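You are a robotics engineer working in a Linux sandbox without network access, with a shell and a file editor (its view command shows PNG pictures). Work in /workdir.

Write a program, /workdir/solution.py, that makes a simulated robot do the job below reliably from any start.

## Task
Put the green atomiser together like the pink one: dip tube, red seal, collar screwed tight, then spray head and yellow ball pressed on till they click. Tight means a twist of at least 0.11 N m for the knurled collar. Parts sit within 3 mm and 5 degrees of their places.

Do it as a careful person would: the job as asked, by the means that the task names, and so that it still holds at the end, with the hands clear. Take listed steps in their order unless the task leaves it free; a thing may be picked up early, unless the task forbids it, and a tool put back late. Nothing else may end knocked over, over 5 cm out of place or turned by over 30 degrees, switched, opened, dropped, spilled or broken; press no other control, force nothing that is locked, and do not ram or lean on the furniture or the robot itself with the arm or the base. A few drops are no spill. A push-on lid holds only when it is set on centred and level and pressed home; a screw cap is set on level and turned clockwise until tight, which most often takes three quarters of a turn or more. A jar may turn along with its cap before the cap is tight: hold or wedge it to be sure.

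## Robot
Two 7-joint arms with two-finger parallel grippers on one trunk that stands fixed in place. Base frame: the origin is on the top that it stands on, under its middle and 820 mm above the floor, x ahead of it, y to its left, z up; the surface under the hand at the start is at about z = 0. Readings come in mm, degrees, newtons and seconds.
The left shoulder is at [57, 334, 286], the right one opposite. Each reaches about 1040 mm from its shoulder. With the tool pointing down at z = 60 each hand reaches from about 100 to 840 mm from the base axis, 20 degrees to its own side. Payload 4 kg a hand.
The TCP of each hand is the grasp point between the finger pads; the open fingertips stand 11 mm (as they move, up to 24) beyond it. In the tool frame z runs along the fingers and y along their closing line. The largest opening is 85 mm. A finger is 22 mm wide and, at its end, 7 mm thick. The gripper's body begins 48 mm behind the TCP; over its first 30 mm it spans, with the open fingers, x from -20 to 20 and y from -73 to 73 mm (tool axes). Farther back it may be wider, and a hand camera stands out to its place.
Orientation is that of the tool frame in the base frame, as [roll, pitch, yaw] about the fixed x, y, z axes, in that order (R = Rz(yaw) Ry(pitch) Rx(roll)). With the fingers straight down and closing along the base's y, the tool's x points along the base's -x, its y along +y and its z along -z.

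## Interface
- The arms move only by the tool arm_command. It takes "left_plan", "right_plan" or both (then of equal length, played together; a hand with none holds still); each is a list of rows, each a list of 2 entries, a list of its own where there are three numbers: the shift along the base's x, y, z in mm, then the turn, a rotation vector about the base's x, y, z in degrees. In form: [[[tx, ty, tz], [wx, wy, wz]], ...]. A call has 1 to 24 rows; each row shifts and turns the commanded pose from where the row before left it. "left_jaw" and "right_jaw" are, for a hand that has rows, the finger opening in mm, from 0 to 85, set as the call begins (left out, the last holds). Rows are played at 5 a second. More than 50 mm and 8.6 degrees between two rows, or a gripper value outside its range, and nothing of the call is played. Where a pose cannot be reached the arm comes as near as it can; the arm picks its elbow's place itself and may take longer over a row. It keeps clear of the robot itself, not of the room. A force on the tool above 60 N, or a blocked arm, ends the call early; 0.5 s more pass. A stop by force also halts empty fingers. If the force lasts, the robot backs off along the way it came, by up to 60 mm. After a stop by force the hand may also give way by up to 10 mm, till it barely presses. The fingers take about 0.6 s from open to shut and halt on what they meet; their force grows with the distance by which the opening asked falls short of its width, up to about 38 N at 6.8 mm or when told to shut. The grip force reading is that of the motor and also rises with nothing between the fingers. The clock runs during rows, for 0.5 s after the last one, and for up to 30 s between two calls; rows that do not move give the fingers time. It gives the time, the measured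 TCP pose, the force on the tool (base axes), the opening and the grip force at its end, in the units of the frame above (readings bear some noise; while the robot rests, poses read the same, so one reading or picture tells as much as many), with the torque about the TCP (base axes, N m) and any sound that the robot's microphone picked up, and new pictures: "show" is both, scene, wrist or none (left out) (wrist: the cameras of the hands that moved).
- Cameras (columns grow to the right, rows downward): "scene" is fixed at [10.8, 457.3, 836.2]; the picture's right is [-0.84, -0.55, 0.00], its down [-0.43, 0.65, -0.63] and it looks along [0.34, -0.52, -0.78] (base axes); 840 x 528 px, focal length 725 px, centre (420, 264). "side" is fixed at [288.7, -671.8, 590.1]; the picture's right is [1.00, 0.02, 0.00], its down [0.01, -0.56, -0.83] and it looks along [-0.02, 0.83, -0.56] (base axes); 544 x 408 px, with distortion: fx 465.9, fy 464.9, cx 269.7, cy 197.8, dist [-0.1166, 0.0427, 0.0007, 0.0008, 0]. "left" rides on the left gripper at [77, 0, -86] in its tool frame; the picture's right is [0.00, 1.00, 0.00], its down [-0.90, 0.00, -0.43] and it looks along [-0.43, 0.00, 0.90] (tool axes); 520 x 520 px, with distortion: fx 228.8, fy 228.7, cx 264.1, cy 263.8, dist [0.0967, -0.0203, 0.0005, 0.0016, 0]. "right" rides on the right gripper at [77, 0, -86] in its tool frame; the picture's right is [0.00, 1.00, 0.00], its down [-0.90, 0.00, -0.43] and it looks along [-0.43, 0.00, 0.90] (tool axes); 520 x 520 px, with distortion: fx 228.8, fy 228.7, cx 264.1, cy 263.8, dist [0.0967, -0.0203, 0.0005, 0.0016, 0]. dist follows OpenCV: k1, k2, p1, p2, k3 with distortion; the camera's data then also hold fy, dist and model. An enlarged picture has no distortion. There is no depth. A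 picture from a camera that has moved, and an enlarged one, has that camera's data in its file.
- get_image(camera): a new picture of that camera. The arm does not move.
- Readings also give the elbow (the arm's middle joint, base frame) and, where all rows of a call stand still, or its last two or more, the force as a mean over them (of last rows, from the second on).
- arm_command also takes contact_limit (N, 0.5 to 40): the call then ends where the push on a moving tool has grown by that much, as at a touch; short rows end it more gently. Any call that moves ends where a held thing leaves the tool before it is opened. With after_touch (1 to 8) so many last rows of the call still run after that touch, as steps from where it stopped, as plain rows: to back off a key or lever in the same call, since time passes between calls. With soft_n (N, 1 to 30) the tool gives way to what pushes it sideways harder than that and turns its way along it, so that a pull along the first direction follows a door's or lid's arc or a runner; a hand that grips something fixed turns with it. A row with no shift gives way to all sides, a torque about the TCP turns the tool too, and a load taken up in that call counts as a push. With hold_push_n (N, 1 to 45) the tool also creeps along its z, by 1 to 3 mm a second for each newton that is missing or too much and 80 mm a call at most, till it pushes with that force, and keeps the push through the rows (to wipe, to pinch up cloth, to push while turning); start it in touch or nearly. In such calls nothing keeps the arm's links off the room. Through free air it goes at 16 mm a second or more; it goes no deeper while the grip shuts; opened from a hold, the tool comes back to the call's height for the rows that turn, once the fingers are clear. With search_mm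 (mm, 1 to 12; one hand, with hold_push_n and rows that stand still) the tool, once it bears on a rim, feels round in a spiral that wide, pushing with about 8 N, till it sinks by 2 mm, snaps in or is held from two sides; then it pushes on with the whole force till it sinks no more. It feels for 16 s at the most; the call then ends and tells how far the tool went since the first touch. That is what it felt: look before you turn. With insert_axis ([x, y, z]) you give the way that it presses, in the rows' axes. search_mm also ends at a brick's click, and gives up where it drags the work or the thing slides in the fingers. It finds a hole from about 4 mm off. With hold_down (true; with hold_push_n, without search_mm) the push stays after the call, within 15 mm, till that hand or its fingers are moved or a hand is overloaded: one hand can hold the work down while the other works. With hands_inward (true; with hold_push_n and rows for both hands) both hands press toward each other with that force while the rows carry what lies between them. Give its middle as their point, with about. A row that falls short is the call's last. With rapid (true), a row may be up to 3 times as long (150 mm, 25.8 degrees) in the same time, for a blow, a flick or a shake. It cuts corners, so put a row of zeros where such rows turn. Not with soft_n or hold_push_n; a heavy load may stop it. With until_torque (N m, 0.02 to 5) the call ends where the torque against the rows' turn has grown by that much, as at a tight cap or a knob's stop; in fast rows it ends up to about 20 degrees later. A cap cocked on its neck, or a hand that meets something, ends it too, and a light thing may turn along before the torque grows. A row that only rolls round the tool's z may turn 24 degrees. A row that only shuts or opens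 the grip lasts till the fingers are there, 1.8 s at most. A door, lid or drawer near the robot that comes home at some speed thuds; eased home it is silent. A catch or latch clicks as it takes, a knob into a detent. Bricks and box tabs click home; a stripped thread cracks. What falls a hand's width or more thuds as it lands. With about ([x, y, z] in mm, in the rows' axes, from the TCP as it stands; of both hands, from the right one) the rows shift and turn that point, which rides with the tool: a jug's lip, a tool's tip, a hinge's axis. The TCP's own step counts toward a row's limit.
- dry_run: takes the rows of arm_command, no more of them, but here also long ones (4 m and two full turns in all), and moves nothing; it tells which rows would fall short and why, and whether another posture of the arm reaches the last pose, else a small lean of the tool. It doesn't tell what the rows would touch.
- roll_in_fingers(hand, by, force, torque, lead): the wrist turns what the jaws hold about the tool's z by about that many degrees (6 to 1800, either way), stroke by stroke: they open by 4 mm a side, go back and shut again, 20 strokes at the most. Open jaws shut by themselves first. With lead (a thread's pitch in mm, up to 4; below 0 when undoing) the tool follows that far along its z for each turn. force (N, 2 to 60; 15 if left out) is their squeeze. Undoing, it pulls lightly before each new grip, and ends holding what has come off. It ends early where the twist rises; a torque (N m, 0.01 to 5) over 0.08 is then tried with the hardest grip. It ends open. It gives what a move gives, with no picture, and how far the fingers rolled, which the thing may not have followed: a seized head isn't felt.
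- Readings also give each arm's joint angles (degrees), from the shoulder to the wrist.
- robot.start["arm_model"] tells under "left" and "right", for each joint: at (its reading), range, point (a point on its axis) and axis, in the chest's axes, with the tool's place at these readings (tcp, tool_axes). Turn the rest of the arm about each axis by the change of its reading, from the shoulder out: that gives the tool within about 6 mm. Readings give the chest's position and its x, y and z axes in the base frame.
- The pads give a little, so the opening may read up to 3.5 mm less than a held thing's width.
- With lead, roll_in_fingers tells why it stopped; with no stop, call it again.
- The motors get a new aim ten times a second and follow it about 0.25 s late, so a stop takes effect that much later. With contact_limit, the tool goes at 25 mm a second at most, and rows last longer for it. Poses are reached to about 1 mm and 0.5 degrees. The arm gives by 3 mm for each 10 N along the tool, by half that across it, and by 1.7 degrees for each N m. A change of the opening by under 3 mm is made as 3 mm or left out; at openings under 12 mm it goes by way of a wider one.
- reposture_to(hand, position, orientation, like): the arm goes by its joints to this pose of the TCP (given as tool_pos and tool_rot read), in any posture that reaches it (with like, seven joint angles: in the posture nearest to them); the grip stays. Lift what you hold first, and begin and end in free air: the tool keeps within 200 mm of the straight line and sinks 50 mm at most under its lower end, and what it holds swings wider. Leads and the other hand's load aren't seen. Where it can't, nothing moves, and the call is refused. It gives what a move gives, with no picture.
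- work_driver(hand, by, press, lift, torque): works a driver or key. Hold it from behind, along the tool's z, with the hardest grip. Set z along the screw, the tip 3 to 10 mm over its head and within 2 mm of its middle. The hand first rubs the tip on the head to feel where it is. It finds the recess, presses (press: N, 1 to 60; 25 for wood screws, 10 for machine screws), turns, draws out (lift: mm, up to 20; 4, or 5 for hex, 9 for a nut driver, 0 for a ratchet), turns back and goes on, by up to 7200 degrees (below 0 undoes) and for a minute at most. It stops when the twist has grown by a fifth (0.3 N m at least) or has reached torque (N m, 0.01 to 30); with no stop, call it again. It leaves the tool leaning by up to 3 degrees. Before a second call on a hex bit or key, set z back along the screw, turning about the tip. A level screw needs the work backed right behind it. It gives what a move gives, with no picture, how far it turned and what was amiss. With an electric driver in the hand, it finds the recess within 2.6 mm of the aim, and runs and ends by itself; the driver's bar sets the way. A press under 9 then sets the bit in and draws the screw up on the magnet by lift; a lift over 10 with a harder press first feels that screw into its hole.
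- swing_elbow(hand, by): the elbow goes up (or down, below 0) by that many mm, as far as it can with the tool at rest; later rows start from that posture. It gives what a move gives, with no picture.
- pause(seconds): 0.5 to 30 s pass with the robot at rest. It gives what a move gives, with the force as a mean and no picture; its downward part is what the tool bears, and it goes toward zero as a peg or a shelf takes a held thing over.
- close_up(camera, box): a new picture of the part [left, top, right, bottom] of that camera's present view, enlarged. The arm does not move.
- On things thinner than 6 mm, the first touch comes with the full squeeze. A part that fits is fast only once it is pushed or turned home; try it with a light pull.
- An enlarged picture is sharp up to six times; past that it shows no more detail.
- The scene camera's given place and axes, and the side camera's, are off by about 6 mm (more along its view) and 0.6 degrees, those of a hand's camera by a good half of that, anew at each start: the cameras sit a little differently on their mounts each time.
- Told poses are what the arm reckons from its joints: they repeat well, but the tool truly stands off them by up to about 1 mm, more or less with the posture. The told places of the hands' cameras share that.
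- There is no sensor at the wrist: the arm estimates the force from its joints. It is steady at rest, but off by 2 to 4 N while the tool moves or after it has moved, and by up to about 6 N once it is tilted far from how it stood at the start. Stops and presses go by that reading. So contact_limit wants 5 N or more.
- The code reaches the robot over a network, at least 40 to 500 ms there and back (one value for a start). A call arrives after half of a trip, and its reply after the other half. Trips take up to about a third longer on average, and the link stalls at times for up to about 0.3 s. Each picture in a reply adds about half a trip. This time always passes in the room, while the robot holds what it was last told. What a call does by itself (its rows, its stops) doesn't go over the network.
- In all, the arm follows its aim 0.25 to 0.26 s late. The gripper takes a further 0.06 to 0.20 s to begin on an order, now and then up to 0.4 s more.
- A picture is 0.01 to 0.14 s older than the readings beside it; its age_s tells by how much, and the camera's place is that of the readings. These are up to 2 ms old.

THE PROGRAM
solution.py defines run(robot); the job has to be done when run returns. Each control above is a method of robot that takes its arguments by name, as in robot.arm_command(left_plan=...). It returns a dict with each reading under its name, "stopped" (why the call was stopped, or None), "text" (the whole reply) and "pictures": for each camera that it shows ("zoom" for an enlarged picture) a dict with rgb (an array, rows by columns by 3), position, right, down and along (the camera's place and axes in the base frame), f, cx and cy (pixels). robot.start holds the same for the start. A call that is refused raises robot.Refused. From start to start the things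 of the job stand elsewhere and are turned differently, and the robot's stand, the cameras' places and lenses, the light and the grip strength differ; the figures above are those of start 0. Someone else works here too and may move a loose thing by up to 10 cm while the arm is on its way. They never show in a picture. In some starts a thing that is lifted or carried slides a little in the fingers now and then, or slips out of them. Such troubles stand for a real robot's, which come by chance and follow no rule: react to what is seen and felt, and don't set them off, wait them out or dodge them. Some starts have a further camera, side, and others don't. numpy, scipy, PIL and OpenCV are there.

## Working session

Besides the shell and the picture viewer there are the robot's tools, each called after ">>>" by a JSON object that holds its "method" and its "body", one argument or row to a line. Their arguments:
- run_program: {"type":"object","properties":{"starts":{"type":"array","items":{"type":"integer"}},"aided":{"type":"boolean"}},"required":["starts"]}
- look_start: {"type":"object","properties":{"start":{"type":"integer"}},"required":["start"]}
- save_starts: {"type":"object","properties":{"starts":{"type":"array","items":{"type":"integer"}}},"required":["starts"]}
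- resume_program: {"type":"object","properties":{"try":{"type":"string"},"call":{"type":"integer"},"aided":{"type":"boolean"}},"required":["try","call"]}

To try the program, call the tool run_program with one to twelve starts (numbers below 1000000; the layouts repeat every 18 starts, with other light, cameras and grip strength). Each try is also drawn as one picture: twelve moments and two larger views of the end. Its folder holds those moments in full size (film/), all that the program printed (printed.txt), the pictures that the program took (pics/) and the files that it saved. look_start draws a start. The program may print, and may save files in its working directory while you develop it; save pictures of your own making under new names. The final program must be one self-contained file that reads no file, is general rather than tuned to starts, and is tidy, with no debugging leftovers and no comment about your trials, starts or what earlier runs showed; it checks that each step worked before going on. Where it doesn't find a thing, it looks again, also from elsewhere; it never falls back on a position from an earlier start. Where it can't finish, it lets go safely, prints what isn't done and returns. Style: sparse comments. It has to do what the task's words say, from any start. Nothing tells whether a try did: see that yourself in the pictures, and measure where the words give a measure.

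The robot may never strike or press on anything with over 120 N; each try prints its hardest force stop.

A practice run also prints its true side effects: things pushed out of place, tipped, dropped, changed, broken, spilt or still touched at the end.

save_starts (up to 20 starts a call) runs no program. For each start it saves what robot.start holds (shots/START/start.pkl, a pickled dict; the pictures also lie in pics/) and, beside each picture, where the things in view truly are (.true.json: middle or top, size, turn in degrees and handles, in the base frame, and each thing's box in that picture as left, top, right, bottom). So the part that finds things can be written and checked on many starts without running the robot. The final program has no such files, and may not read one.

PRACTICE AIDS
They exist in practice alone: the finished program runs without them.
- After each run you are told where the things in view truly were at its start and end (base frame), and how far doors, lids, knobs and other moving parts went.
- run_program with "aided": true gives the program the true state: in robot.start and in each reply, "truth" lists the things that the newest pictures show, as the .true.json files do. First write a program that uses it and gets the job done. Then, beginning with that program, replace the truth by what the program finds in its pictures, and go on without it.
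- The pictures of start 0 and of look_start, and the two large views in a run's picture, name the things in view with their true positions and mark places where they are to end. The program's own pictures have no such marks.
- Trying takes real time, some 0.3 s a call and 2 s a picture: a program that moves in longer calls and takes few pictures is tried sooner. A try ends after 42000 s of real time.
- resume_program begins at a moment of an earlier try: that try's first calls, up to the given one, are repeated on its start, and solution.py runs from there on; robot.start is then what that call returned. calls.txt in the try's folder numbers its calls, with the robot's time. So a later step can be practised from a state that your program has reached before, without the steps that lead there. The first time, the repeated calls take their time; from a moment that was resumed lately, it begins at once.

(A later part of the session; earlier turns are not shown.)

>>> {"method": "run_program", "body": {
  "starts": [58,59,60,61,62,63,64,65],
  "aided": true
}}

```text
start 58: the program ran to its end; ended at 384 s after 251 calls; force stops 0; side effects: none; picture: runs/028_start58/film.png
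truly, at the start (base frame, mm): dip tube middle [325.0, 194.0, 56.0], turned -83.0 degrees; neck seal middle [291.0, 266.0, 26.0], turned -83.0 degrees; knurled collar middle [209.0, 230.0, 21.0], turned -83.0 degrees; spray head middle [297.0, -116.0, 26.0], turned -83.0 degrees; squeeze ball middle [263.0, -195.0, 36.0], turned -83.0 degrees; wax warmer plug middle [616.0, 266.0, 260.0], turned -83.0 degrees; roller heater lid middle [463.0, 413.0, 102.0], turned to -0.0 degrees (shut 0.0, open 95.0); roller heater plug middle [587.0, 495.0, 260.0], turned -83.0 degrees; roller heater switch middle [403.0, 330.0, 28.0], turned to -0.0 degrees (shut 0.0, open 50.0); nail lamp button middle [545.0, -70.0, 109.0], slid to -0.0 (shut 0.0, open 3.0); hair dryer plug middle [577.0, 574.0, 260.0], turned -83.0 degrees; wax warmer cord middle [600.0, 276.0, 83.0]; roller heater middle [464.0, 414.0, 35.0], turned -83.0 degrees; ring box middle [601.0, -160.0, 497.0], turned -81.0 degrees; finished pink atomiser middle [367.0, -178.0, 92.0], turned -83.0 degrees; nail lamp plug middle [641.0, 68.0, 260.0], turned -83.0 degrees
truly, at the end (base frame, mm): dip tube middle [298.0, -31.0, 72.0], turned -82.0 degrees; neck seal middle [297.0, -31.0, 90.0], turned -82.0 degrees; knurled collar middle [297.0, -31.0, 86.0], turned -119.0 degrees; spray head middle [294.0, -32.0, 118.0], turned -81.0 degrees; squeeze ball middle [298.0, -32.0, 147.0], turned -83.0 degrees; lavender oil bottle pump middle [445.0, -526.0, 157.0], slid to -0.0 (shut 0.0, open 14.0); ultrasonic cleaner lid middle [414.0, 654.0, 99.0], turned to -0.0 degrees (shut 0.0, open 100.0); lavender oil bottle middle [451.0, -525.0, 67.0], turned -83.0 degrees; hair dryer plug middle [577.0, 574.0, 260.0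], turned -83.0 degrees; hot roller middle [287.0, 497.0, 30.0], turned 97.0 degrees; hair dryer switch middle [287.0, 440.0, 48.0], turned to -0.0 degrees (shut 0.0, open 50.0); roller heater lid middle [463.0, 413.0, 102.0], turned to -0.0 degrees (shut 0.0, open 95.0); cleaner start button middle [349.0, 596.0, 25.0], slid to -0.0 (shut 0.0, open 3.0); roller heater plug middle [587.0, 495.0, 260.0], turned -83.0 degrees; hair dryer cord middle [493.0, 565.0, 56.0]; ultrasonic cleaner middle [410.0, 654.0, 48.0], turned -83.0 degrees
truly, parts that move: roller heater lid turns from 0 (shut) to 95 (open) degrees: -0 at the start, -0 to -0 on the way, -0 at the end; roller heater switch turns from 0 (shut) to 50 (open) degrees: -0 at the start, -0 to -0 on the way, -0 at the end; nail lamp button slides from 0 (shut) to 3 (open) mm: -0 at the start, -0 to -0 on the way, -0 at the end; hair dryer switch turns from 0 (shut) to 50 (open) degrees: -0 at the start, -0 to -0 on the way, -0 at the end; ultrasonic cleaner lid turns from 0 (shut) to 100 (open) degrees: -0 at the start, -0 to -0 on the way, -0 at the end; cleaner start button slides from 0 (shut) to 3 (open) mm: -0 at the start, -0 to -0 on the way, -0 at the end; lavender oil bottle pump slides from 0 (shut) to 14 (open) mm: -0 at the start, -0 to -0 on the way, -0 at the end; wax heat dial turns from 0 (shut) to 140 (open) degrees: 0 at the start, 0 to 0 on the way, 0 at the end
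The atomiser is put together.

start 59: the program ran to its end; ended at 439 s after 260 calls; force stops 1, the hardest at 90 N; side effects: none; picture: runs/028_start59/film.png
truly, at the start (base frame, mm): dip tube middle [297.0, 178.0, 56.0], turned -92.0 degrees; neck seal middle [275.0, 254.0, 26.0], turned -92.0 degrees; knurled collar middle [189.0, 232.0, 21.0], turned -92.0 degrees; spray head middle [219.0, -124.0, 26.0], turned -92.0 degrees; squeeze ball middle [172.0, -196.0, 36.0], turned -92.0 degrees; wax warmer plug middle [596.0, 201.0, 260.0], turned -92.0 degrees; roller heater plug middle [605.0, 431.0, 260.0], turned -92.0 degrees; nail lamp plug middle [588.0, 1.0, 260.0], turned -92.0 degrees; make-up lamp switch middle [584.0, -89.0, 375.0], turned to 50.0 degrees (shut 0.0, open 50.0); nail lamp button middle [471.0, -119.0, 109.0], slid to -0.0 (shut 0.0, open 3.0); roller heater lid middle [469.0, 371.0, 102.0], turned to -0.0 degrees (shut 0.0, open 95.0); toothbrush charger plug middle [580.0, -198.0, 260.0], turned -92.0 degrees; nail lamp middle [453.0, -63.0, 53.0], turned -92.0 degrees; ring box middle [512.0, -217.0, 497.0], turned -91.0 degrees; green atomiser bottle middle [234.0, -40.0, 49.0], turned -92.0 degrees; nail lamp cord middle [574.0, 10.0, 81.0]
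truly, at the end (base frame, mm): dip tube middle [233.0, -40.0, 72.0], turned -91.0 degrees; neck seal middle [233.0, -40.0, 90.0], turned -114.0 degrees; knurled collar middle [233.0, -40.0, 86.0], turned -137.0 degrees; spray head middle [229.0, -40.0, 118.0], turned -90.0 degrees; squeeze ball middle [233.0, -40.0, 148.0], turned -91.0 degrees; lavender oil bottle pump middle [297.0, -553.0, 157.0], slid to -0.0 (shut 0.0, open 14.0); oil diffuser lid middle [438.0, -543.0, 108.0], turned to -0.0 degrees (shut 0.0, open 100.0); lavender oil bottle middle [303.0, -553.0, 67.0], turned -92.0 degrees; ultrasonic cleaner lid middle [461.0, 617.0, 99.0], turned to -0.0 degrees (shut 0.0, open 100.0); hot roller middle [309.0, 483.0, 30.0], turned 88.0 degrees; diffuser button middle [367.0, -540.0, 21.0], slid to -0.0 (shut 0.0, open 3.0); hair dryer switch middle [300.0, 426.0, 48.0], turned to -0.0 degrees (shut 0.0, open 50.0); cleaner start button middle [387.0, 570.0, 25.0], slid to -0.0 (shut 0.0, open 3.0); oil diffuser middle [436.0, -543.0, 45.0], turned -92.0 degrees; roller heater lid middle [469.0, 371.0, 102.0], turned to -0.0 degrees (shut 0.0, open 95.0); hair dryer plug middle [608.0, 511.0, 260.0], turned -92.0 degrees
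truly, parts that move: make-up lamp switch turns from 0 (shut) to 50 (open) degrees: 50 at the start, 50 to 50 on the way, 50 at the end; nail lamp button slides from 0 (shut) to 3 (open) mm: -0 at the start, -0 to -0 on the way, -0 at the end; roller heater lid turns from 0 (shut) to 95 (open) degrees: -0 at the start, -0 to -0 on the way, -0 at the end; ultrasonic cleaner lid turns from 0 (shut) to 100 (open) degrees: -0 at the start, -0 to -0 on the way, -0 at the end; hair dryer switch turns from 0 (shut) to 50 (open) degrees: -0 at the start, -0 to -0 on the way, -0 at the end; cleaner start button slides from 0 (shut) to 3 (open) mm: -0 at the start, -0 to -0 on the way, -0 at the end; ring box lid turns from 0 (shut) to 115 (open) degrees: -0 at the start, -0 to -0 on the way, -0 at the end; wax heat dial turns from 0 (shut) to 140 (open) degrees: 0 at the start, 0 to 0 on the way, 0 at the end
The atomiser is put together.

start 60: the program ran to its end; ended at 460 s after 225 calls; force stops 0; side effects: none; picture: runs/028_start60/film.png
truly, at the start (base frame, mm): dip tube middle [336.0, 196.0, 56.0], turned -87.0 degrees; neck seal middle [307.0, 270.0, 26.0], turned -87.0 degrees; knurled collar middle [223.0, 240.0, 21.0], turned -87.0 degrees; spray head middle [286.0, -112.0, 26.0], turned -87.0 degrees; squeeze ball middle [246.0, -188.0, 36.0], turned -87.0 degrees; ring box middle [586.0, -177.0, 497.0], turned -85.0 degrees; wax warmer plug middle [631.0, 247.0, 260.0], turned -87.0 degrees; nail lamp plug middle [642.0, 47.0, 260.0], turned -87.0 degrees; toothbrush charger plug middle [653.0, -152.0, 260.0], turned -87.0 degrees; roller heater plug middle [618.0, 477.0, 260.0], turned -87.0 degrees; nail lamp button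 middle [536.0, -84.0, 109.0], slid to -0.0 (shut 0.0, open 3.0); roller heater lid middle [489.0, 405.0, 102.0], turned to -0.0 degrees (shut 0.0, open 95.0); curling wand plug middle [657.0, -242.0, 260.0], turned -87.0 degrees; hair dryer plug middle [614.0, 557.0, 260.0], turned -87.0 degrees; nail lamp middle [513.0, -30.0, 53.0], turned -87.0 degrees; battery charger plug middle [661.0, -307.0, 260.0], turned -87.0 degrees
truly, at the end (base frame, mm): dip tube middle [292.0, -27.0, 72.0], turned -81.0 degrees; neck seal middle [292.0, -26.0, 90.0], turned -81.0 degrees; knurled collar middle [293.0, -27.0, 86.0], turned -124.0 degrees; spray head middle [295.0, -24.0, 118.0], turned 131.0 degrees; squeeze ball middle [246.0, -187.0, 36.0], turned -88.0 degrees; lavender oil bottle pump middle [404.0, -531.0, 157.0], slid to -0.0 (shut 0.0, open 14.0); lavender oil bottle middle [410.0, -531.0, 67.0], turned -87.0 degrees; ultrasonic cleaner lid middle [457.0, 648.0, 99.0], turned to -0.0 degrees (shut 0.0, open 100.0); hot roller middle [319.0, 501.0, 30.0], turned 93.0 degrees; hair dryer switch middle [315.0, 443.0, 48.0], turned to -0.0 degrees (shut 0.0, open 50.0); cleaner start button middle [388.0, 594.0, 25.0], slid to -0.0 (shut 0.0, open 3.0); roller heater lid middle [489.0, 405.0, 102.0], turned to -0.0 degrees (shut 0.0, open 95.0); oil diffuser lid middle [544.0, -509.0, 108.0], turned to -0.0 degrees (shut 0.0, open 100.0); hair dryer middle [299.0, 409.0, 36.0], turned -87.0 degrees; curling wand middle [291.0, -452.0, 18.0], turned -87.0 degrees; hair dryer plug middle [614.0, 557.0, 260.0], turned -87.0 degrees
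truly, parts that move: nail lamp button slides from 0 (shut) to 3 (open) mm: -0 at the start, -0 to -0 on the way, -0 at the end; roller heater lid turns from 0 (shut) to 95 (open) degrees: -0 at the start, -0 to -0 on the way, -0 at the end; ultrasonic cleaner lid turns from 0 (shut) to 100 (open) degrees: -0 at the start, -0 to -0 on the way, -0 at the end; hair dryer switch turns from 0 (shut) to 50 (open) degrees: -0 at the start, -0 to -0 on the way, -0 at the end; cleaner start button slides from 0 (shut) to 3 (open) mm: -0 at the start, -0 to -0 on the way, -0 at the end; lavender oil bottle pump slides from 0 (shut) to 14 (open) mm: -0 at the start, -0 to -0 on the way, -0 at the end; oil diffuser lid turns from 0 (shut) to 100 (open) degrees: -0 at the start, -0 to -0 on the way, -0 at the end; wax heat dial turns from 0 (shut) to 140 (open) degrees: 0 at the start, 0 to 0 on the way, 0 at the end
Stopped: the ball would not go on. Not done: ball.

start 61: the program ran to its end; ended at 86 s after 49 calls; force stops 0; side effects: none; picture: runs/028_start61/film.png
truly, at the start (base frame, mm): dip tube middle [390.0, 101.0, 56.0], turned -102.0 degrees; neck seal middle [381.0, 180.0, 26.0], turned -102.0 degrees; knurled collar middle [293.0, 173.0, 21.0], turned -102.0 degrees; spray head middle [262.0, -183.0, 26.0], turned -102.0 degrees; squeeze ball middle [203.0, -246.0, 36.0], turned -102.0 degrees; make-up lamp switch middle [628.0, -211.0, 375.0], turned to 50.0 degrees (shut 0.0, open 50.0); nail lamp plug middle [647.0, -123.0, 260.0], turned -102.0 degrees; nail lamp button middle [510.0, -221.0, 109.0], slid to -0.0 (shut 0.0, open 3.0); toothbrush charger plug middle [605.0, -318.0, 260.0], turned -102.0 degrees; nail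 lamp middle [502.0, -163.0, 53.0], turned -102.0 degrees; curling wand plug middle [586.0, -406.0, 260.0], turned -102.0 degrees; finished pink atomiser middle [307.0, -265.0, 92.0], turned -102.0 degrees; green atomiser bottle middle [290.0, -103.0, 49.0], turned -102.0 degrees; nail lamp cord middle [634.0, -111.0, 81.0]; toothbrush charger cord middle [593.0, -302.0, 85.0]; wax heat dial middle [451.0, 63.0, 40.0], turned to 0.0 degrees (shut 0.0, open 140.0)
truly, at the end (base frame, mm): dip tube middle [390.0, 101.0, 56.0], turned -102.0 degrees; neck seal middle [381.0, 180.0, 26.0], turned -102.0 degrees; knurled collar middle [293.0, 173.0, 21.0], turned -102.0 degrees; spray head middle [262.0, -183.0, 26.0], turned -102.0 degrees; squeeze ball middle [203.0, -246.0, 36.0], turned -102.0 degrees; lavender oil bottle pump middle [266.0, -619.0, 157.0], slid to -0.0 (shut 0.0, open 14.0); oil diffuser lid middle [407.0, -634.0, 108.0], turned to -0.0 degrees (shut 0.0, open 100.0); oil diffuser plug middle [544.0, -602.0, 260.0], turned -102.0 degrees; lavender oil bottle middle [272.0, -620.0, 67.0], turned -102.0 degrees; diffuser button middle [336.0, -619.0, 21.0], slid to -0.0 (shut 0.0, open 3.0); sprung minus contact middle [416.0, -472.0, 24.0], slid to -0.0 (shut 0.0, open 4.0); oil diffuser middle [404.0, -633.0, 45.0], turned -102.0 degrees; oil diffuser cord middle [532.0, -588.0, 83.0]; rechargeable cell middle [296.0, -437.0, 8.0], turned -82.0 degrees; battery charger middle [428.0, -475.0, 14.0], turned -102.0 degrees; curling wand switch middle [193.0, -414.0, 44.0], turned to -0.0 degrees (shut 0.0, open 50.0)
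truly, parts that move: make-up lamp switch turns from 0 (shut) to 50 (open) degrees: 50 at the start, 50 to 50 on the way, 50 at the end; nail lamp button slides from 0 (shut) to 3 (open) mm: -0 at the start, -0 to -0 on the way, -0 at the end; wax heat dial turns from 0 (shut) to 140 (open) degrees: 0 at the start, 0 to 0 on the way, 0 at the end; hair dryer switch turns from 0 (shut) to 50 (open) degrees: -0 at the start, -0 to -0 on the way, -0 at the end; lavender oil bottle pump slides from 0 (shut) to 14 (open) mm: -0 at the start, -0 to -0 on the way, -0 at the end; oil diffuser lid turns from 0 (shut) to 100 (open) degrees: -0 at the start, -0 to -0 on the way, -0 at the end; diffuser button slides from 0 (shut) to 3 (open) mm: -0 at the start, -0 to -0 on the way, -0 at the end; sprung minus contact slides from 0 (shut) to 4 (open) mm: -0 at the start, -0 to -0 on the way, -0 at the end
Stopped: the pink atomiser was not found. Not done: dip tube, seal, collar, spray head, ball.

start 62: the program ran to its end; ended at 407 s after 257 calls; force stops 0; side effects: none; picture: runs/028_start62/film.png
truly, at the start (base frame, mm): dip tube middle [333.0, 169.0, 56.0], turned -89.0 degrees; neck seal middle [307.0, 243.0, 26.0], turned -89.0 degrees; knurled collar middle [222.0, 217.0, 21.0], turned -89.0 degrees; spray head middle [273.0, -137.0, 26.0], turned -89.0 degrees; squeeze ball middle [230.0, -212.0, 36.0], turned -89.0 degrees; roller heater plug middle [625.0, 440.0, 260.0], turned -89.0 degrees; wax warmer plug middle [630.0, 210.0, 260.0], turned -89.0 degrees; roller heater lid middle [493.0, 372.0, 102.0], turned to -0.0 degrees (shut 0.0, open 95.0); hair dryer plug middle [624.0, 520.0, 260.0], turned -89.0 degrees; nail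 lamp plug middle [634.0, 10.0, 260.0], turned -89.0 degrees; nail lamp button middle [524.0, -117.0, 109.0], slid to -0.0 (shut 0.0, open 3.0); toothbrush charger plug middle [638.0, -190.0, 260.0], turned -89.0 degrees; roller heater cord middle [610.0, 449.0, 82.0]; wax warmer cord middle [616.0, 220.0, 83.0]; nail lamp middle [503.0, -63.0, 53.0], turned -89.0 degrees; ring box middle [570.0, -212.0, 497.0], turned -87.0 degrees
truly, at the end (base frame, mm): dip tube middle [282.0, -52.0, 72.0], turned -89.0 degrees; neck seal middle [282.0, -52.0, 90.0], turned -89.0 degrees; knurled collar middle [282.0, -52.0, 86.0], turned -117.0 degrees; spray head middle [278.0, -52.0, 118.0], turned -89.0 degrees; squeeze ball middle [230.0, -211.0, 36.0], turned -89.0 degrees; lavender oil bottle pump middle [376.0, -560.0, 157.0], slid to -0.0 (shut 0.0, open 14.0); lavender oil bottle middle [382.0, -560.0, 67.0], turned -89.0 degrees; ultrasonic cleaner lid middle [470.0, 617.0, 99.0], turned to -0.0 degrees (shut 0.0, open 100.0); oil diffuser lid middle [517.0, -543.0, 108.0], turned to -0.0 degrees (shut 0.0, open 100.0); hot roller middle [327.0, 474.0, 30.0], turned 91.0 degrees; cleaner start button middle [399.0, 565.0, 25.0], slid to -0.0 (shut 0.0, open 3.0); diffuser button middle [445.0, -544.0, 21.0], slid to -0.0 (shut 0.0, open 3.0); curling wand middle [266.0, -477.0, 18.0], turned -89.0 degrees; hair dryer middle [304.0, 383.0, 36.0], turned -89.0 degrees; curling wand switch middle [259.0, -378.0, 44.0], turned to -0.0 degrees (shut 0.0, open 50.0); ultrasonic cleaner middle [466.0, 617.0, 48.0], turned -89.0 degrees
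truly, parts that move: roller heater lid turns from 0 (shut) to 95 (open) degrees: -0 at the start, -0 to -0 on the way, -0 at the end; nail lamp button slides from 0 (shut) to 3 (open) mm: -0 at the start, -0 to -0 on the way, -0 at the end; roller heater switch turns from 0 (shut) to 50 (open) degrees: -0 at the start, -0 to -0 on the way, -0 at the end; ring box lid turns from 0 (shut) to 115 (open) degrees: -0 at the start, -0 to -0 on the way, -0 at the end; ultrasonic cleaner lid turns from 0 (shut) to 100 (open) degrees: -0 at the start, -0 to -0 on the way, -0 at the end; cleaner start button slides from 0 (shut) to 3 (open) mm: -0 at the start, -0 to -0 on the way, -0 at the end; lavender oil bottle pump slides from 0 (shut) to 14 (open) mm: -0 at the start, -0 to -0 on the way, -0 at the end; oil diffuser lid turns from 0 (shut) to 100 (open) degrees: -0 at the start, -0 to -0 on the way, -0 at the end
Stopped: the ball would not go on. Not done: ball.

start 63: the program ran to its end; ended at 365 s after 202 calls; force stops 0; side effects: none; picture: runs/028_start63/film.png
truly, at the start (base frame, mm): dip tube middle [323.0, 238.0, 56.0], turned -78.0 degrees; neck seal middle [283.0, 306.0, 26.0], turned -78.0 degrees; knurled collar middle [205.0, 264.0, 21.0], turned -78.0 degrees; spray head middle [322.0, -74.0, 26.0], turned -78.0 degrees; squeeze ball middle [294.0, -155.0, 36.0], turned -78.0 degrees; finished pink atomiser middle [396.0, -130.0, 92.0], turned -78.0 degrees; green atomiser bottle middle [315.0, 12.0, 49.0], turned -78.0 degrees; nail lamp button middle [564.0, -7.0, 109.0], slid to -0.0 (shut 0.0, open 3.0); wax warmer plug middle [607.0, 334.0, 260.0], turned -78.0 degrees; nail lamp middle [533.0, 42.0, 53.0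], turned -78.0 degrees; make-up lamp switch middle [667.0, 50.0, 375.0], turned to 50.0 degrees (shut 0.0, open 50.0); toothbrush charger plug middle [690.0, -57.0, 260.0], turned -78.0 degrees; atomiser work board middle [295.0, 79.0, 35.0], turned -78.0 degrees; ring box middle [628.0, -92.0, 497.0], turned -77.0 degrees; nail lamp plug middle [648.0, 138.0, 260.0], turned -78.0 degrees; roller heater lid middle [443.0, 468.0, 102.0], turned to -0.0 degrees (shut 0.0, open 95.0)
truly, at the end (base frame, mm): dip tube middle [315.0, 11.0, 72.0], turned -78.0 degrees; neck seal middle [315.0, 12.0, 90.0], turned -76.0 degrees; knurled collar middle [315.0, 11.0, 86.0], turned -132.0 degrees; spray head middle [317.0, 15.0, 118.0], turned 146.0 degrees; squeeze ball middle [315.0, 12.0, 147.0], turned 30.0 degrees; roller heater lid middle [443.0, 468.0, 102.0], turned to -0.0 degrees (shut 0.0, open 95.0); lavender oil bottle pump middle [502.0, -470.0, 157.0], slid to -0.0 (shut 0.0, open 14.0); roller heater plug middle [560.0, 559.0, 260.0], turned -78.0 degrees; hair dryer plug middle [543.0, 637.0, 260.0], turned -78.0 degrees; ultrasonic cleaner lid middle [374.0, 704.0, 99.0], turned to -0.0 degrees (shut 0.0, open 100.0); hair dryer switch middle [265.0, 479.0, 48.0], turned to -0.0 degrees (shut 0.0, open 50.0); hot roller middle [260.0, 537.0, 30.0], turned 102.0 degrees; hair dryer cord middle [460.0, 621.0, 56.0]; cleaner start button middle [314.0, 640.0, 25.0], slid to -0.0 (shut 0.0, open 3.0); hair dryer middle [255.0, 444.0, 36.0], turned -78.0 degrees; roller heater middle [443.0, 468.0, 35.0], turned -78.0 degrees
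truly, parts that move: nail lamp button slides from 0 (shut) to 3 (open) mm: -0 at the start, -0 to -0 on the way, -0 at the end; make-up lamp switch turns from 0 (shut) to 50 (open) degrees: 50 at the start, 50 to 50 on the way, 50 at the end; roller heater lid turns from 0 (shut) to 95 (open) degrees: -0 at the start, -0 to -0 on the way, -0 at the end; hair dryer switch turns from 0 (shut) to 50 (open) degrees: -0 at the start, -0 to -0 on the way, -0 at the end; ultrasonic cleaner lid turns from 0 (shut) to 100 (open) degrees: -0 at the start, -0 to -0 on the way, -0 at the end; cleaner start button slides from 0 (shut) to 3 (open) mm: -0 at the start, -0 to -0 on the way, -0 at the end; wax heat dial turns from 0 (shut) to 140 (open) degrees: 0 at the start, 0 to 0 on the way, 0 at the end; curling wand switch turns from 0 (shut) to 50 (open) degrees: -0 at the start, -0 to -0 on the way, -0 at the end
The atomiser is put together.

start 64: the program ran to its end; ended at 559 s after 340 calls; force stops 0; side effects: none; picture: runs/028_start64/film.png
truly, at the start (base frame, mm): dip tube middle [375.0, 145.0, 56.0], turned -95.0 degrees; neck seal middle [356.0, 221.0, 26.0], turned -95.0 degrees; knurled collar middle [269.0, 203.0, 21.0], turned -95.0 degrees; spray head middle [285.0, -154.0, 26.0], turned -95.0 degrees; squeeze ball middle [235.0, -224.0, 36.0], turned -95.0 degrees; wax warmer plug middle [675.0, 156.0, 260.0], turned -95.0 degrees; roller heater lid middle [555.0, 331.0, 102.0], turned to -0.0 degrees (shut 0.0, open 95.0); roller heater plug middle [693.0, 385.0, 260.0], turned -95.0 degrees; roller heater switch middle [479.0, 262.0, 28.0], turned to -0.0 degrees (shut 0.0, open 50.0); wax warmer cord middle [661.0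, 168.0, 83.0]; wax heat dial middle [440.0, 114.0, 40.0], turned to 0.0 degrees (shut 0.0, open 140.0); wax warmer middle [528.0, 107.0, 38.0], turned -95.0 degrees; ring box middle [573.0, -259.0, 497.0], turned -93.0 degrees; roller heater middle [556.0, 331.0, 35.0], turned -95.0 degrees; ring box lid middle [572.0, -259.0, 519.0], turned to -0.0 degrees (shut 0.0, open 115.0); hair dryer switch middle [388.0, 392.0, 48.0], turned to -0.0 degrees (shut 0.0, open 50.0)
truly, at the end (base frame, mm): dip tube middle [302.0, -70.0, 72.0], turned -97.0 degrees; neck seal middle [303.0, -69.0, 90.0], turned -113.0 degrees; knurled collar middle [302.0, -70.0, 86.0], turned -111.0 degrees; spray head middle [298.0, -70.0, 118.0], turned -92.0 degrees; squeeze ball middle [303.0, -70.0, 148.0], turned -94.0 degrees; lavender oil bottle pump middle [345.0, -585.0, 157.0], slid to -0.0 (shut 0.0, open 14.0); lavender oil bottle middle [351.0, -586.0, 67.0], turned -95.0 degrees; oil diffuser lid middle [487.0, -582.0, 108.0], turned to -0.0 degrees (shut 0.0, open 100.0); diffuser button middle [415.0, -576.0, 21.0], slid to -0.0 (shut 0.0, open 3.0); hot roller middle [400.0, 449.0, 30.0], turned 85.0 degrees; hair dryer switch middle [388.0, 392.0, 48.0], turned to -0.0 degrees (shut 0.0, open 50.0); curling wand middle [243.0, -492.0, 18.0], turned -95.0 degrees; curling wand switch middle [247.0, -392.0, 44.0], turned to -0.0 degrees (shut 0.0, open 50.0); ultrasonic cleaner lid middle [556.0, 576.0, 99.0], turned to -0.0 degrees (shut 0.0, open 100.0); hair dryer middle [368.0, 361.0, 36.0], turned -95.0 degrees; cleaner start button middle [481.0, 532.0, 25.0], slid to -0.0 (shut 0.0, open 3.0)
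truly, parts that move: roller heater lid turns from 0 (shut) to 95 (open) degrees: -0 at the start, -0 to -0 on the way, -0 at the end; roller heater switch turns from 0 (shut) to 50 (open) degrees: -0 at the start, -0 to -0 on the way, -0 at the end; wax heat dial turns from 0 (shut) to 140 (open) degrees: 0 at the start, 0 to 0 on the way, 0 at the end; ring box lid turns from 0 (shut) to 115 (open) degrees: -0 at the start, -0 to -0 on the way, -0 at the end; hair dryer switch turns from 0 (shut) to 50 (open) degrees: -0 at the start, -0 to -0 on the way, -0 at the end; nail lamp button slides from 0 (shut) to 3 (open) mm: -0 at the start, -0 to -0 on the way, -0 at the end; ultrasonic cleaner lid turns from 0 (shut) to 100 (open) degrees: -0 at the start, -0 to -0 on the way, -0 at the end; cleaner start button slides from 0 (shut) to 3 (open) mm: -0 at the start, -0 to -0 on the way, -0 at the end
Starting over: the spray head slipped out of the fingers.
Starting over: the spray head had fallen over and now lies in the open.
Starting over: the spray head has been stood up.
The atomiser is put together.

start 65: the program ran to its end; ended at 433 s after 241 calls; force stops 0; side effects: none; picture: runs/028_start65/film.png
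truly, at the start (base frame, mm): dip tube middle [309.0, 201.0, 56.0], turned -85.0 degrees; neck seal middle [277.0, 273.0, 26.0], turned -85.0 degrees; knurled collar middle [195.0, 241.0, 21.0], turned -85.0 degrees; spray head middle [269.0, -109.0, 26.0], turned -85.0 degrees; squeeze ball middle [232.0, -186.0, 36.0], turned -85.0 degrees; wax warmer plug middle [602.0, 261.0, 260.0], turned -85.0 degrees; nail lamp button middle [518.0, -72.0, 109.0], slid to -0.0 (shut 0.0, open 3.0); roller heater lid middle [455.0, 414.0, 102.0], turned to -0.0 degrees (shut 0.0, open 95.0); nail lamp plug middle [619.0, 62.0, 260.0], turned -85.0 degrees; nail lamp middle [493.0, -19.0, 53.0], turned -85.0 degrees; wax warmer cord middle [587.0, 271.0, 83.0]; curling wand plug middle [644.0, -227.0, 260.0], turned -85.0 degrees; toothbrush charger cord middle [621.0, -126.0, 85.0]; finished pink atomiser middle [336.0, -173.0, 92.0], turned -85.0 degrees; roller heater switch middle [392.0, 333.0, 28.0], turned to -0.0 degrees (shut 0.0, open 50.0); wax warmer middle [465.0, 189.0, 38.0], turned -85.0 degrees
truly, at the end (base frame, mm): dip tube middle [272.0, -24.0, 72.0], turned -76.0 degrees; neck seal middle [273.0, -23.0, 90.0], turned -77.0 degrees; knurled collar middle [272.0, -24.0, 86.0], turned -130.0 degrees; spray head middle [268.0, -24.0, 118.0], turned -88.0 degrees; squeeze ball middle [273.0, -24.0, 147.0], turned -85.0 degrees; lavender oil bottle pump middle [400.0, -524.0, 157.0], slid to -0.0 (shut 0.0, open 14.0); lavender oil bottle middle [407.0, -524.0, 67.0], turned -85.0 degrees; ultrasonic cleaner lid middle [416.0, 656.0, 99.0], turned to -0.0 degrees (shut 0.0, open 100.0); roller heater lid middle [455.0, 414.0, 102.0], turned to -0.0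 degrees (shut 0.0, open 95.0); hair dryer switch middle [280.0, 447.0, 48.0], turned to -0.0 degrees (shut 0.0, open 50.0); hot roller middle [282.0, 504.0, 30.0], turned 95.0 degrees; cleaner start button middle [348.0, 600.0, 25.0], slid to -0.0 (shut 0.0, open 3.0); oil diffuser lid middle [539.0, -497.0, 108.0], turned to -0.0 degrees (shut 0.0, open 100.0); hair dryer cord middle [491.0, 564.0, 56.0]; ultrasonic cleaner middle [411.0, 656.0, 48.0], turned -85.0 degrees; hair dryer middle [266.0, 413.0, 36.0], turned -85.0 degrees
truly, parts that move: nail lamp button slides from 0 (shut) to 3 (open) mm: -0 at the start, -0 to -0 on the way, -0 at the end; roller heater lid turns from 0 (shut) to 95 (open) degrees: -0 at the start, -0 to -0 on the way, -0 at the end; roller heater switch turns from 0 (shut) to 50 (open) degrees: -0 at the start, -0 to -0 on the way, -0 at the end; wax heat dial turns from 0 (shut) to 140 (open) degrees: 0 at the start, 0 to 0 on the way, 0 at the end; ultrasonic cleaner lid turns from 0 (shut) to 100 (open) degrees: -0 at the start, -0 to -0 on the way, -0 at the end; hair dryer switch turns from 0 (shut) to 50 (open) degrees: -0 at the start, -0 to -0 on the way, -0 at the end; cleaner start button slides from 0 (shut) to 3 (open) mm: -0 at the start, -0 to -0 on the way, -0 at the end; lavender oil bottle pump slides from 0 (shut) to 14 (open) mm: -0 at the start, -0 to -0 on the way, -0 at the end
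The atomiser is put together.
```

```bash
cd /workdir; python3 sm.py '028*' | cut -c1-420; grep -h -E "NOZ|pink|spot.*pink" runs/028_start6[013]/log.txt | cut -c1-170
```

```text
## 028_start58 ['#251', '384s']
 M[-3.9,-2.8,0.6] M[-0.7,2.2,-4.0] .98
  dip: .74 .74 rg12.0 set_o .99 H(-0.6,-0.1,28.5 l1,-0 .68) T114.5 drop_ z86.7 l-0,-0 .73
  seal: .98 .97 rg19.2 set_o .59 H(-0.8,-0.1,24.4 l1,-0 .87) T125.1 press z87.9 l0,-0 .73
  coll: .80 .84 rg29.1 set_o .77 H(-0.3,0.2,28.4 l1,-0 .86) T112.0 screw r500 r462! r2! z77.2 l-0,0 .85
  spra: .88 .92 lg18.0 set_o .85 H(-0.3,-0.4,26.2 l-0,-0 .91) T137.4 press z108.6 l-1,-0 .96 snap@29 z104.5 l-2,6 .95 strai .72 lg6.0 z104.6 l-1,3 .95 .73
  ball: .00 .90 lg30.4 set_o .65 H(-1.6,-0.3,41.4 l6,0 .95) T168.5 press snap@28 z124.7 l0,-0 .96 strai .62 lg31.6 z124.4 l0,0 .95 .61 lg31.6 z124.2 l0,0 .93 .64 <The atomiser is put together.>
   T p tube [298,-31,72] y-82 t0; k seal [297,-31,90] y-82 t0; collar [297,-31,86] y-119 t0; y head [294,-32,118] y-81 t0; e ball [298,-32,147] y-83 t0; bottle [297,-31,49] y-81 t0
## 028_start59 ['#260', '439s']
 {stopped (right hand): the force on the tool passed its limit at 90 N (the readings are fro} M[3.6,-3.4,-0.5] M[3.9,1.6,-5.3] .00
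  dip: .70 .80 rg11.9 set_o .00 H(-0.3,0.0,28.3 l1,-0 .76) T114.1 drop_ z85.8 l-1,0 .66
  seal: .99 .98 rg19.7 set_o .64 H(-0.4,-0.2,24.6 l1,-0 .92) T126.0 press z87.3 l-0,0 .75
  coll: .93 .90 rg30.0 set_o .79 H(-0.5,-0.2,27.7 l0,-0 .94) T110.8 screw r500 r470! r11! z77.0 l0,0 .85
  spra: .92 .92 lg18.1 set_o .86 H(0.4,0.2,26.1 l0,0 .93) T137.1 press z108.6 l4,0 .96 snap@21 z104.6 l3,2 .96 strai .71 lg5.9 z104.3 l3,1 .95 .70
  ball: .00 .89 lg30.5 set_o .76 H(-2.2,0.3,41.5 l7,0 .92) T174.8 .73 H(-3.4,0.8,40.1 l9,-0 .91) T174.3 .65 H(-2.6,0.9,39.9 l9,-0 .92) T174.8 .63 H(-2.5,0.0,40.1 l9,-0 .95) T167.8 press snap@24 z124.9 l3,-0 .95 strai .63 lg32.1 z124.7 l0,0 .97 .69 <The atomiser is put together.>
   T p tube [233,-40,72] y-91 t0; k seal [233,-40,90] y-114 t0; collar [233,-40,86] y-137 t0; y head [229,-40,118] y-90 t1; e ball [233,-40,148] y-91 t1; bottle [233,-40,49] y-91 t0
## 028_start60 ['#225', '460s']
 M[4.3,-2.5,0.8] M[2.4,-0.8,1.5] .58
  dip: .70 .76 rg12.1 set_o .99 H(-0.1,0.3,27.9 l0,-0 .65) T114.0 drop_ z86.4 l-0,0 .73
  seal: .98 .99 rg19.6 set_o .65 H(-2.0,-0.1,24.9 l1,0 .89) T126.3 press z87.0 l-0,0 .64
  coll: .84 .86 rg29.3 set_o .75 H(-0.3,0.1,27.0 l0,0 .93) T110.3 screw r500 r462! r3! z77.5 l0,-0 .84
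  spra: .89 .86 lg18.0 set_o .87 H(-0.6,-0.1,25.6 l1,-0 .94) T136.6 press snap@16 z103.5 l0,0 .90 strai .76
  ball: .00 .89 lg29.9 set_o .96 H(-3.1,0.3,40.5 l7,-0 .90) T174.2 .94 H(-3.5,0.1,39.8 l10,-0 .92) T174.3 .86 H(-3.5,0.3,39.7 l10,-0 .93) T174.2 .62 H(-3.3,0.6,39.8 l10,-0 .89) T168.1 <Stopped: the ball would not go on. Not done: ball.>
   T p tube [292,-27,72] y-81 t0; k seal [292,-26,90] y-81 t0; collar [293,-27,86] y-124 t0; y head [295,-25,118] y131 t2; e ball [295,-27,166] y33 t10; bottle [293,-27,49] y-87 t0
## 028_start61 ['#49', '86s']
 M[-4.4,-3.4,6.8] M[-6.1,1.1,3.9] .38 .28 .29 .40 <Stopped: the pink atomiser was not found. Not done: dip tube, seal, collar, spray head, ball.>
   T p tube [390,101,56] y-102 t0; k seal [381,180,26] y-102 t0; collar [293,173,21] y-102 t0; y head [262,-183,26] y-102 t0; e ball [203,-246,36] y-102 t0; bottle [290,-103,49] y-102 t0
## 028_start62 ['#257', '407s']
 M[3.6,-1.1,-0.1] M[0.6,2.4,4.4] .98
  dip: .79 .81 rg12.1 set_o .00 H(0.4,0.3,28.9 l0,0 .76) drop_ z85.6 l-0,0 .81
  seal: .99 .98 rg19.5 set_o .73 H(-0.2,0.3,23.6 l0,0 .89) T125.7 press z87.9 l0,0 .74
  coll: .90 .91 rg29.4 set_o .79 H(-0.1,0.2,27.1 l-0,0 .93) T110.4 screw r500 r463! r2! z77.1 l-0,0 .85
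  spra: .92 .89 lg18.0 set_o .83 H(-0.5,0.3,24.8 l0,-0 .95) T136.6 press z108.5 l0,-0 .95 snap@30 z103.8 l0,0 .94 strai .71
  ball: .00 .93 lg29.4 set_o .93 H(-3.1,0.3,41.6 l7,0 .92) T174.5 .94 H(-2.9,-0.3,41.1 l7,-0 .90) T174.6 .92 H(-2.2,0.7,41.0 l7,-0 .90) T174.7 .93 H(-3.3,0.9,40.5 l10,-0 .94) T168.8 <Stopped: the ball would not go on. Not done: ball.> T60.3
   T p tube [283,-52,72] y-89 t0; k seal [283,-52,90] y-89 t0; collar [282,-52,86] y-117 t0; y head [279,-52,118] y-89 t0; e ball [282,-52,167] y-89 t7; bottle [282,-52,49] y-89 t0
## 028_start63 ['#202', '365s']
 M[-1.8,-2.2,4.0] M[1.4,3.4,2.1] .65
  dip: .75 .77 rg11.7 set_o .98 H(-1.1,-0.2,28.7 l1,0 .82) drop_ z85.9 l0,0 .69
  seal: .99 .76 rg19.1 set_o .64 H(-1.0,-0.7,26.0 l0,0 .84) T127.4 press z87.1 l-0,0 .66
  coll: .84 .64 rg29.9 set_o .73 H(-1.9,-0.1,27.2 l1,-0 .91) T110.1 screw r500 r474! r2! z76.9 l0,0 .82
  spra: .86 .93 lg18.0 set_o .83 H(-0.5,-0.7,25.8 l0,-0 .91) T136.4 press snap@17 z104.0 l-0,0 .96 strai .66
  ball: .00 .86 lg29.9 set_o .93 H(-2.8,0.2,41.1 l-0,0 .94) T165.2 press snap@31 z124.1 l0,-0 .99 strai .69 <The atomiser is put together.>
   T p tube [315,11,72] y-78 t0; k seal [315,12,90] y-76 t0; collar [315,11,86] y-132 t0; y head [317,15,118] y146 t0; e ball [315,12,147] y30 t0; bottle [315,11,49] y-78 t0
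## 028_start64 ['#340', '559s']
 M[7.0,-4.2,-11.7] M[-1.7,1.4,7.3] .99
  dip: .80 .78 rg12.1 set_o .98 H(-0.9,-0.4,29.0 l0,0 .77) T114.8 drop_ z85.8 l-0,-0 .71
  seal: .99 .98 rg19.6 set_o .67 H(-0.8,-0.2,24.5 l0,-0 .88) T125.1 press z87.9 l-0,-0 .71
  coll: .89 .87 rg29.9 set_o .81 H(0.3,-0.3,27.2 l-0,0 .95) T111.0 screw r500 r467! r9! z77.4 l0,-0 .87
  spra: .92 .92 lg18.0 set_o <Starting over: the spray head slipped out of the fingers.>
  spra: thud@1 .11
  spra: z21.0 l-32,-48 .89 lg18.0 T43.2 <Starting over: the spray head had fallen over and now lies in the open.>
  spra: .39
  spra: z21.3 l-57,5 .88 rg18.0 H(-3.7,0.3,27.2 l-37,0 .95) T37.6 <Starting over: the spray head has been stood up.>
  spra: .97 .88 rg18.0 set_o .86 H(2.7,-0.2,33.5 l7,-0 .48) T147.9 .87 H(2.8,-0.0,36.3 l-1,0 .97) T147.8 press snap@26 z104.4 l5,-0 .95 strai .77 rg6.0 z104.5 l1,-1 .95 .75 rg6.0 z104.2 l0,-0 .97 .77 rg5.6 z104.2 l0,-0 .98 .78
  ball: .00 .92 lg29.9 set_o .95 H(-1.9,-0.1,41.3 l6,-0 .94) T168.5 press snap@12 z124.1 l3,0 .98 strai .58 lg32.0 z124.4 l0,0 .96 .59 lg32.0 z124.2 l0,0 .95 .58 <The atomiser is put together.>
   T p tube [302,-70,72] y-97 t0; k seal [303,-69,90] y-113 t0; collar [302,-70,86] y-111 t0; y head [298,-70,118] y-92 t1; e ball [303,-70,148] y-94 t1; bottle [302,-70,49] y-97 t0
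## 028_start65 ['#241', '433s']
 M[3.9,-2.4,-6.1] M[-2.7,-1.3,-0.3] .98
  dip: .77 .77 rg11.9 set_o .99 H(-0.6,-0.5,28.3 l0,-0 .70) T114.1 drop_ z86.4 l0,-0 .70
  seal: .98 .99 rg19.5 set_o .60 H(-0.1,-0.1,25.2 l1,-0 .85) T126.4 press z87.7 l-0,-0 .69
  coll: .81 .88 rg29.7 set_o .78 H(-0.9,-0.1,25.7 l0,-1 .92) T109.4 screw r500 r467! r2! z77.2 l0,-0 .84
  spra: .86 .86 lg18.2 set_o .83 H(0.5,0.2,26.1 l0,-0 .88) T137.0 press z108.4 l0,-0 .92 snap@22 z103.7 l0,-0 .91 strai .70
  ball: .00 .96 lg30.4 set_o .93 H(-1.8,0.1,41.3 l6,0 .95) T172.8 .93 H(-1.3,0.1,41.3 l6,0 .98) T168.7 press snap@25 z123.6 l3,0 .98 strai .62 lg31.7 z124.1 l0,0 .95 .60 <The atomiser is put together.>
   T p tube [272,-24,72] y-76 t0; k seal [273,-23,90] y-77 t0; collar [272,-24,86] y-130 t0; y head [268,-24,118] y-88 t1; e ball [273,-24,147] y-85 t1; bottle [272,-24,49] y-85 t0
   spot v1 ('pink', 152, 0, 16) []
   spot v2 ('pink', 152, 0, 16) [(0.32, 320, -151), (0.3, 358, -179)]
   NOZ 41.8
   NOZ 183.6
   NOZ 40.9
   spot v1 ('pink', 152, 0, 16) [(0.28, 378, 305)]
   spot v2 ('pink', 152, 0, 16) [(0.26, 287, -210)]
   spot v15 ('pink', 152, 0, 16) [(0.28, 376, 301)]
   spot v16 ('pink', 152, 0, 16) [(0.3, 291, -207)]
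   spot v19 ('pink', 152, 0, 16) []
   spot v20 ('pink', 152, 0, 16) []
>>> Stopped: the pink atomiser was not found. Not done: dip tube, seal, collar, spray head, ball.
   spot v1 ('pink', 152, 0, 16) [(0.3, 339, -15)]
   spot v2 ('pink', 152, 0, 16) [(0.36, 344, -117), (0.34, 399, -127)]
   NOZ 55.6
   NOZ 191.9
   NOZ 55.3
```

```bash
cd /workdir && head -12 runs/028_start59/log.txt | cut -c1-420; head -8 runs/028_start59/calls.txt | cut -c1-300; grep -n "def check_load" -A22 main_v2.py; grep -n "def unwind" -A12 main_v2.py; grep -n "^BALL" -A3 main_v2.py; grep -n "def leaning" -A10 main_v2.py
```

```text
#1 1s l   [329.4, 315.7, 337.8] y0 F [0, 0, -1] gap 85.3     J [110, -40, 57, 107, 34, 96, 123] [162, 579, 609]
#2 9s l repo  [329.8, 539.9, 269.9] y70 F [1, 0, 0] gap 85.3     J [-36, 7, 2, 106, 0, 67, 148] [99, 365, 703]
#3 10s r   [329.4, -34.0, 302.9] y0 F [-2, 0, -1] gap 85.3     J [41, 14, -8, 92, 2, 75, 130] [137, -269, 695]
#4 12s r repo  [424.9, -224.3, 290.9] y-25 F [0, -1, 1] gap 85.3 stopped (right hand): the force on the tool passed its limit at 90 N (the readings are from after the stop); the commanded pose is now the measured one ['stops so far: 1, the hardest at 90 N']   J [12, 11, -4, 97, 1, 72, 138] [141, -318, 699]
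#5 15s l  {'jaw': 85.0} [329.4, 148.7, 269.9] y-0 F [0, 1, -1] gap 85.3  ['stops so far: 1, the hardest at 90 N']   J [4, 7, -33, 108, 4, 67, 142] [108, 333, 704]
   T p tube [297, 178, 56] y-92 t0; k seal [275, 254, 26] y-92 t0; collar [189, 232, 21] y-92 t0; y head [219, -124, 26] y-92 t0; e ball [172, -196, 36] y-92 t0
#7 18s l  {'jaw': 85.0} [329.5, -99.9, 270.0] y0 F [0, 1, -1] gap 85.3  ['stops so far: 1, the hardest at 90 N']   J [38, 33, -35, 74, 18, 78, 108] [242, 196, 641]
   T p tube [297, 178, 56] y-92 t0; k seal [275, 254, 26] y-92 t0; collar [189, 232, 21] y-92 t0; y head [219, -124, 26] y-92 t0; e ball [172, -196, 36] y-92 t0; bottle [234, -40, 49] y-92 t0
#9 22s r   [329.6, -539.7, 269.8] y-70 F [0, 1, 0] gap 85.3  ['stops so far: 1, the hardest at 90 N']   J [-20, 7, 20, 106, -3, 67, 151] [109, -354, 703]
   spot v1 ('green', 55, 0, 28) [(0.53, 239, -28), (0.16, 237, -53)]
   spot v2 ('green', 55, 0, 28) [(0.81, 238, -40), (0.22, 419, 99), (0.15, 248, -63)]
#10 24s l   [238.5, -40.9, 214.2] y0 F [0, 1, -1] gap 85.3  ['stops so far: 1, the hardest at 90 N']   J [37, 24, -38, 100, 16, 62, 100] [198, 234, 672]
1 1.3 s arm_command
2 8.7 s reposture_to
3 9.8 s arm_command
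4 12.3 s reposture_to
5 15.3 s arm_command
6 15.5 s close_up
7 18.5 s arm_command
8 18.7 s close_up
529:    def check_load(self):
530-        """Measures anew how the held part sits in the fingers."""
531-        shape = self.load.whole or self.load.shape
532-        guess, axis = self.load_at, self.axes @ self.hold.axis
533-        view = self.look(guess + axis * (shape.top + shape.bottom / 2) / 2, 38)
534-        offsets = grid(8, 0.3, self.axes[:, 0], self.axes[:, 2])
535-        tilts = np.outer((0, -3, 3, -7, 7, -12, 12, -18, 18), self.axes[:, 1])
536-        fit = view.leaning(shape, guess, offsets, tilts, axis, guess[2], self.past_fingers)
537-        if fit.support > 0.45:
538-            self.hold = Fit((fit.at - self.at) @ self.axes, fit.axis @ self.axes, fit.support)
539-
540-    def bring(self, goal, **options):
541-        """Moves the held part to goal, setting it upright if it leans in the fingers."""
542-        axes, axis = self.aim_axes, self.aim_axes @ self.hold.axis
543-        if lean(axis) > (1.2 if self.load.whole else 3):
544-            axes = upright_to(axis).T @ axes
545-        return self.move(goal - axes @ self.hold.at, axes, **options)
546-
547-    def press(self, lowest):
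548-        """Pushes straight down in small steps, and eases off again; tells whether something clicked."""
549-        line, start, steer, clicked = self.at, self.aim, STILL, False
550-        inward = (self.shoulder - line) * LEVEL / apart(self.shoulder, line)
551-        while not clicked and self.push < MAX_PUSH and self.at[2] > lowest and self.at[2] - self.aim[2] < 32:
475:    def unwind(self):
476-        """Draws back from the wall and goes to rest with the elbow upright and no joint wound up."""
477-        self.move([self.rest[0], self.at[1], max(self.at[2], 290)])
478-        bearing = self.sign * self.bearing(self.rest)
479-        self.call("reposture_to", hand=self.side, position=self.rest.tolist(), orientation=[180, 0, -110 * self.sign],
480-                  like=[-bearing, 8, 0, 106, 0, 66, 110 + bearing])
481-        self.aim, self.aim_axes = self.at, self.axes
482-
483-    def look(self, point, radius):
484-        """A close picture of what lies within radius of point."""
485-        local = ((point - self.at) @ self.axes - self.lens_at - self.mount[:3]) @ self.lens_axes
486-        flat = local[:2] / local[2]
487-        k1, k2 = self.lens.get("dist", np.zeros(5))[:2]
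162:BALL = Part("ball", Oval(6.9, 16.5, 28.5, 20.1, roughness=2.5), ("yellow", 40, 0, 16), rests=(BOARD_Z, TABLE_Z),
163-            seat=123.4, entry=128, width=31, tips=19, shoulder=(46.5, 14), crown=(28.5, 31))
164-STEPS = (TUBE, SEAL, COLLAR, HEAD, BALL)
165-
318:    def leaning(self, shape, guess, offsets, tilts, axis=UP, height=None, keep=None):
319-        """Fits a body that may be shifted by any of the offsets and turned by about any of the tilts."""
320-        tries = []
321-        for tilt in tilts:
322-            score, at = self.search(shape, guess, offsets, turn(tilt) @ axis, keep)
323-            tries.append((score - 0.004 * np.linalg.norm(tilt), at, turn(tilt) @ axis))
324-        _, at, axis = max(tries, key=lambda entry: entry[0])
325-        return self.refine(shape, at, axis, height, z_slack=2.5, lean_slack=2.5, keep=keep)
326-
327-    def nozzle_bearing(self, head_at):
328-        def score(bearing):
```

```bash
cd /workdir && python3 sm.py '023*' | grep -E "ball:|##" | cut -c1-200; grep -n "class Oval" -A22 main_v2.py
```

```text
## 023_start40 ['#209', '420s']
  ball: .00 .89 lg30.0 set_o .92 H(-1.6,0.2,41.2 l6,-0 .93) T168.5 press snap@20 z124.6 l0,-0 .94 strai .59 lg31.6 z124.3 l1,1 .96 .64 <The atomiser is put together.>
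## 023_start41 ['#203', '413s']
  ball: .00 .97 lg30.4 set_o .94 H(-1.9,0.1,41.0 l6,0 .98) T167.9 press snap@22 z124.2 l0,-0 .96 strai .62 lg31.9 z123.5 l0,0 .96 .64 <The atomiser is put together.>
## 023_start46 ['#214', '354s']
  ball: .00 .89 lg30.4 set_o .95 H(0.8,0.9,42.9 l-1,0 .98) T167.7 press snap@20 z124.3 l0,-0 .97 strai .72 <The atomiser is put together.>
## 023_start47 ['#183', '339s']
## 023_start48 ['#212', '408s']
  ball: .00 .90 lg30.4 set_o .95 H(-1.7,-0.6,41.3 l6,-0 .94) T169.0 press snap@20 z124.4 l0,-0 .94 strai .59 lg31.6 z123.9 l-0,0 .98 .68 <The atomiser is put together.>
## 023_start49 ['#245', '444s']
  ball: .00 .89 lg30.4 set_o .75 H(-0.5,0.0,41.6 l4,0 .96) T167.8 press snap@29 z125.1 l0,-0 .97 strai .62 lg31.6 z124.2 l0,0 .98 .64 lg31.6 z124.7 l0,0 .98 .65 lg32.1 z124.2 l0,0 .95 .64 <The atomise
## 023_start50 ['#197', '354s']
  ball: .00 .91 lg30.0 set_o .93 H(0.8,0.2,43.0 l-1,1 .95) T167.9 press snap@16 z124.2 l0,-0 .97 strai .65 lg31.6 z124.3 l1,-0 .97 .63 <The atomiser is put together.>
## 023_start52 ['#230', '371s']
  ball: .00 .84 lg30.4 set_o .86 H(-2.2,0.4,41.6 l6,-0 .98) T168.3 press snap@25 z123.3 l0,-0 .98 strai .60 <The atomiser is put together.>
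## 023_start53 ['#239', '389s']
  ball: .00 .97 lg30.3 set_o .96 H(-2.5,0.0,41.4 l6,-0 .95) T168.4 press snap@14 z123.9 l0,-0 .97 strai .60 lg31.5 z123.8 l0,0 .99 .64 <The atomiser is put together.>
## 023_start54 ['#219', '353s']
  ball: .00 .91 lg30.4 set_o .94 H(0.3,-0.0,42.1 l-0,0 .97) press snap@16 z124.2 l1,0 .99 strai .64 <The atomiser is put together.>
## 023_start55 ['#223', '362s']
  ball: .00 .97 lg30.4 set_o .96 H(-1.7,0.5,42.5 l6,0 .96) T169.6 press snap@26 z123.4 l3,-0 .98 strai .61 lg31.5 z123.6 l0,0 .98 .58 <The atomiser is put together.>
## 023_start57 ['#195', '388s']
  ball: .00 .90 lg30.4 set_o .95 H(-1.2,0.7,42.0 l6,-0 .97) T169.3 press snap@24 z124.0 l0,-0 .96 strai .60 lg32.0 z124.1 l0,1 .97 .67 <The atomiser is put together.>
118:class Oval(Shape):
119-    """An ellipsoid on a cylindrical foot."""
120-
121-    def __init__(self, foot, radius, middle, half_length, roughness):
122-        arc = [(radius * np.cos(a), middle + half_length * np.sin(a), 0) for a in np.radians(np.linspace(-62, 90, 20))]
123-        super().__init__([(0, 0, 0), (foot, 0, RIM | SIDE), (foot, arc[0][1], 0)] + arc, roughness)
124-        self.middle, self.halves = UP * middle, np.array([radius, radius, half_length])
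125-
126-    def outline(self, eye, step):
127-        points, tangents = super().outline(eye, step)
128-        eye = (eye - self.middle) / self.halves
129-        distance = np.linalg.norm(eye)
130-        first, second = upright_to(eye / distance).T[:2]
131-        a = np.linspace(0, 2 * np.pi, int(2 * np.pi * self.radius / step), endpoint=False)[:, None]
132-        circle = eye / distance ** 2 + np.sqrt(1 - distance ** -2) * (np.cos(a) * first + np.sin(a) * second)
133-        along = (np.cos(a) * second - np.sin(a) * first) * self.halves
134-        return (np.vstack([points, circle * self.halves + self.middle]),
135-                np.vstack([tangents, along / np.linalg.norm(along, axis=1, keepdims=True)]))
136-
137-
138-PUMP = [(9.5, 0, RIM | SIDE), (9.5, 2, RIM), (6, 2, SIDE), (6, 16.5, SIDE), (5, 18, RIM), (3, 18, SIDE),
139-        (3, 26.3, SIDE), (2.1, 27.8, RIM), (0, 27.8, 0)]
140-NOZZLE, NOZZLE_Z = Shape([(0, 9, 0), (2.75, 9, SIDE), (2.75, 14, SIDE), (1.5, 17, RIM), (0, 17, 0)]), 14.0
```

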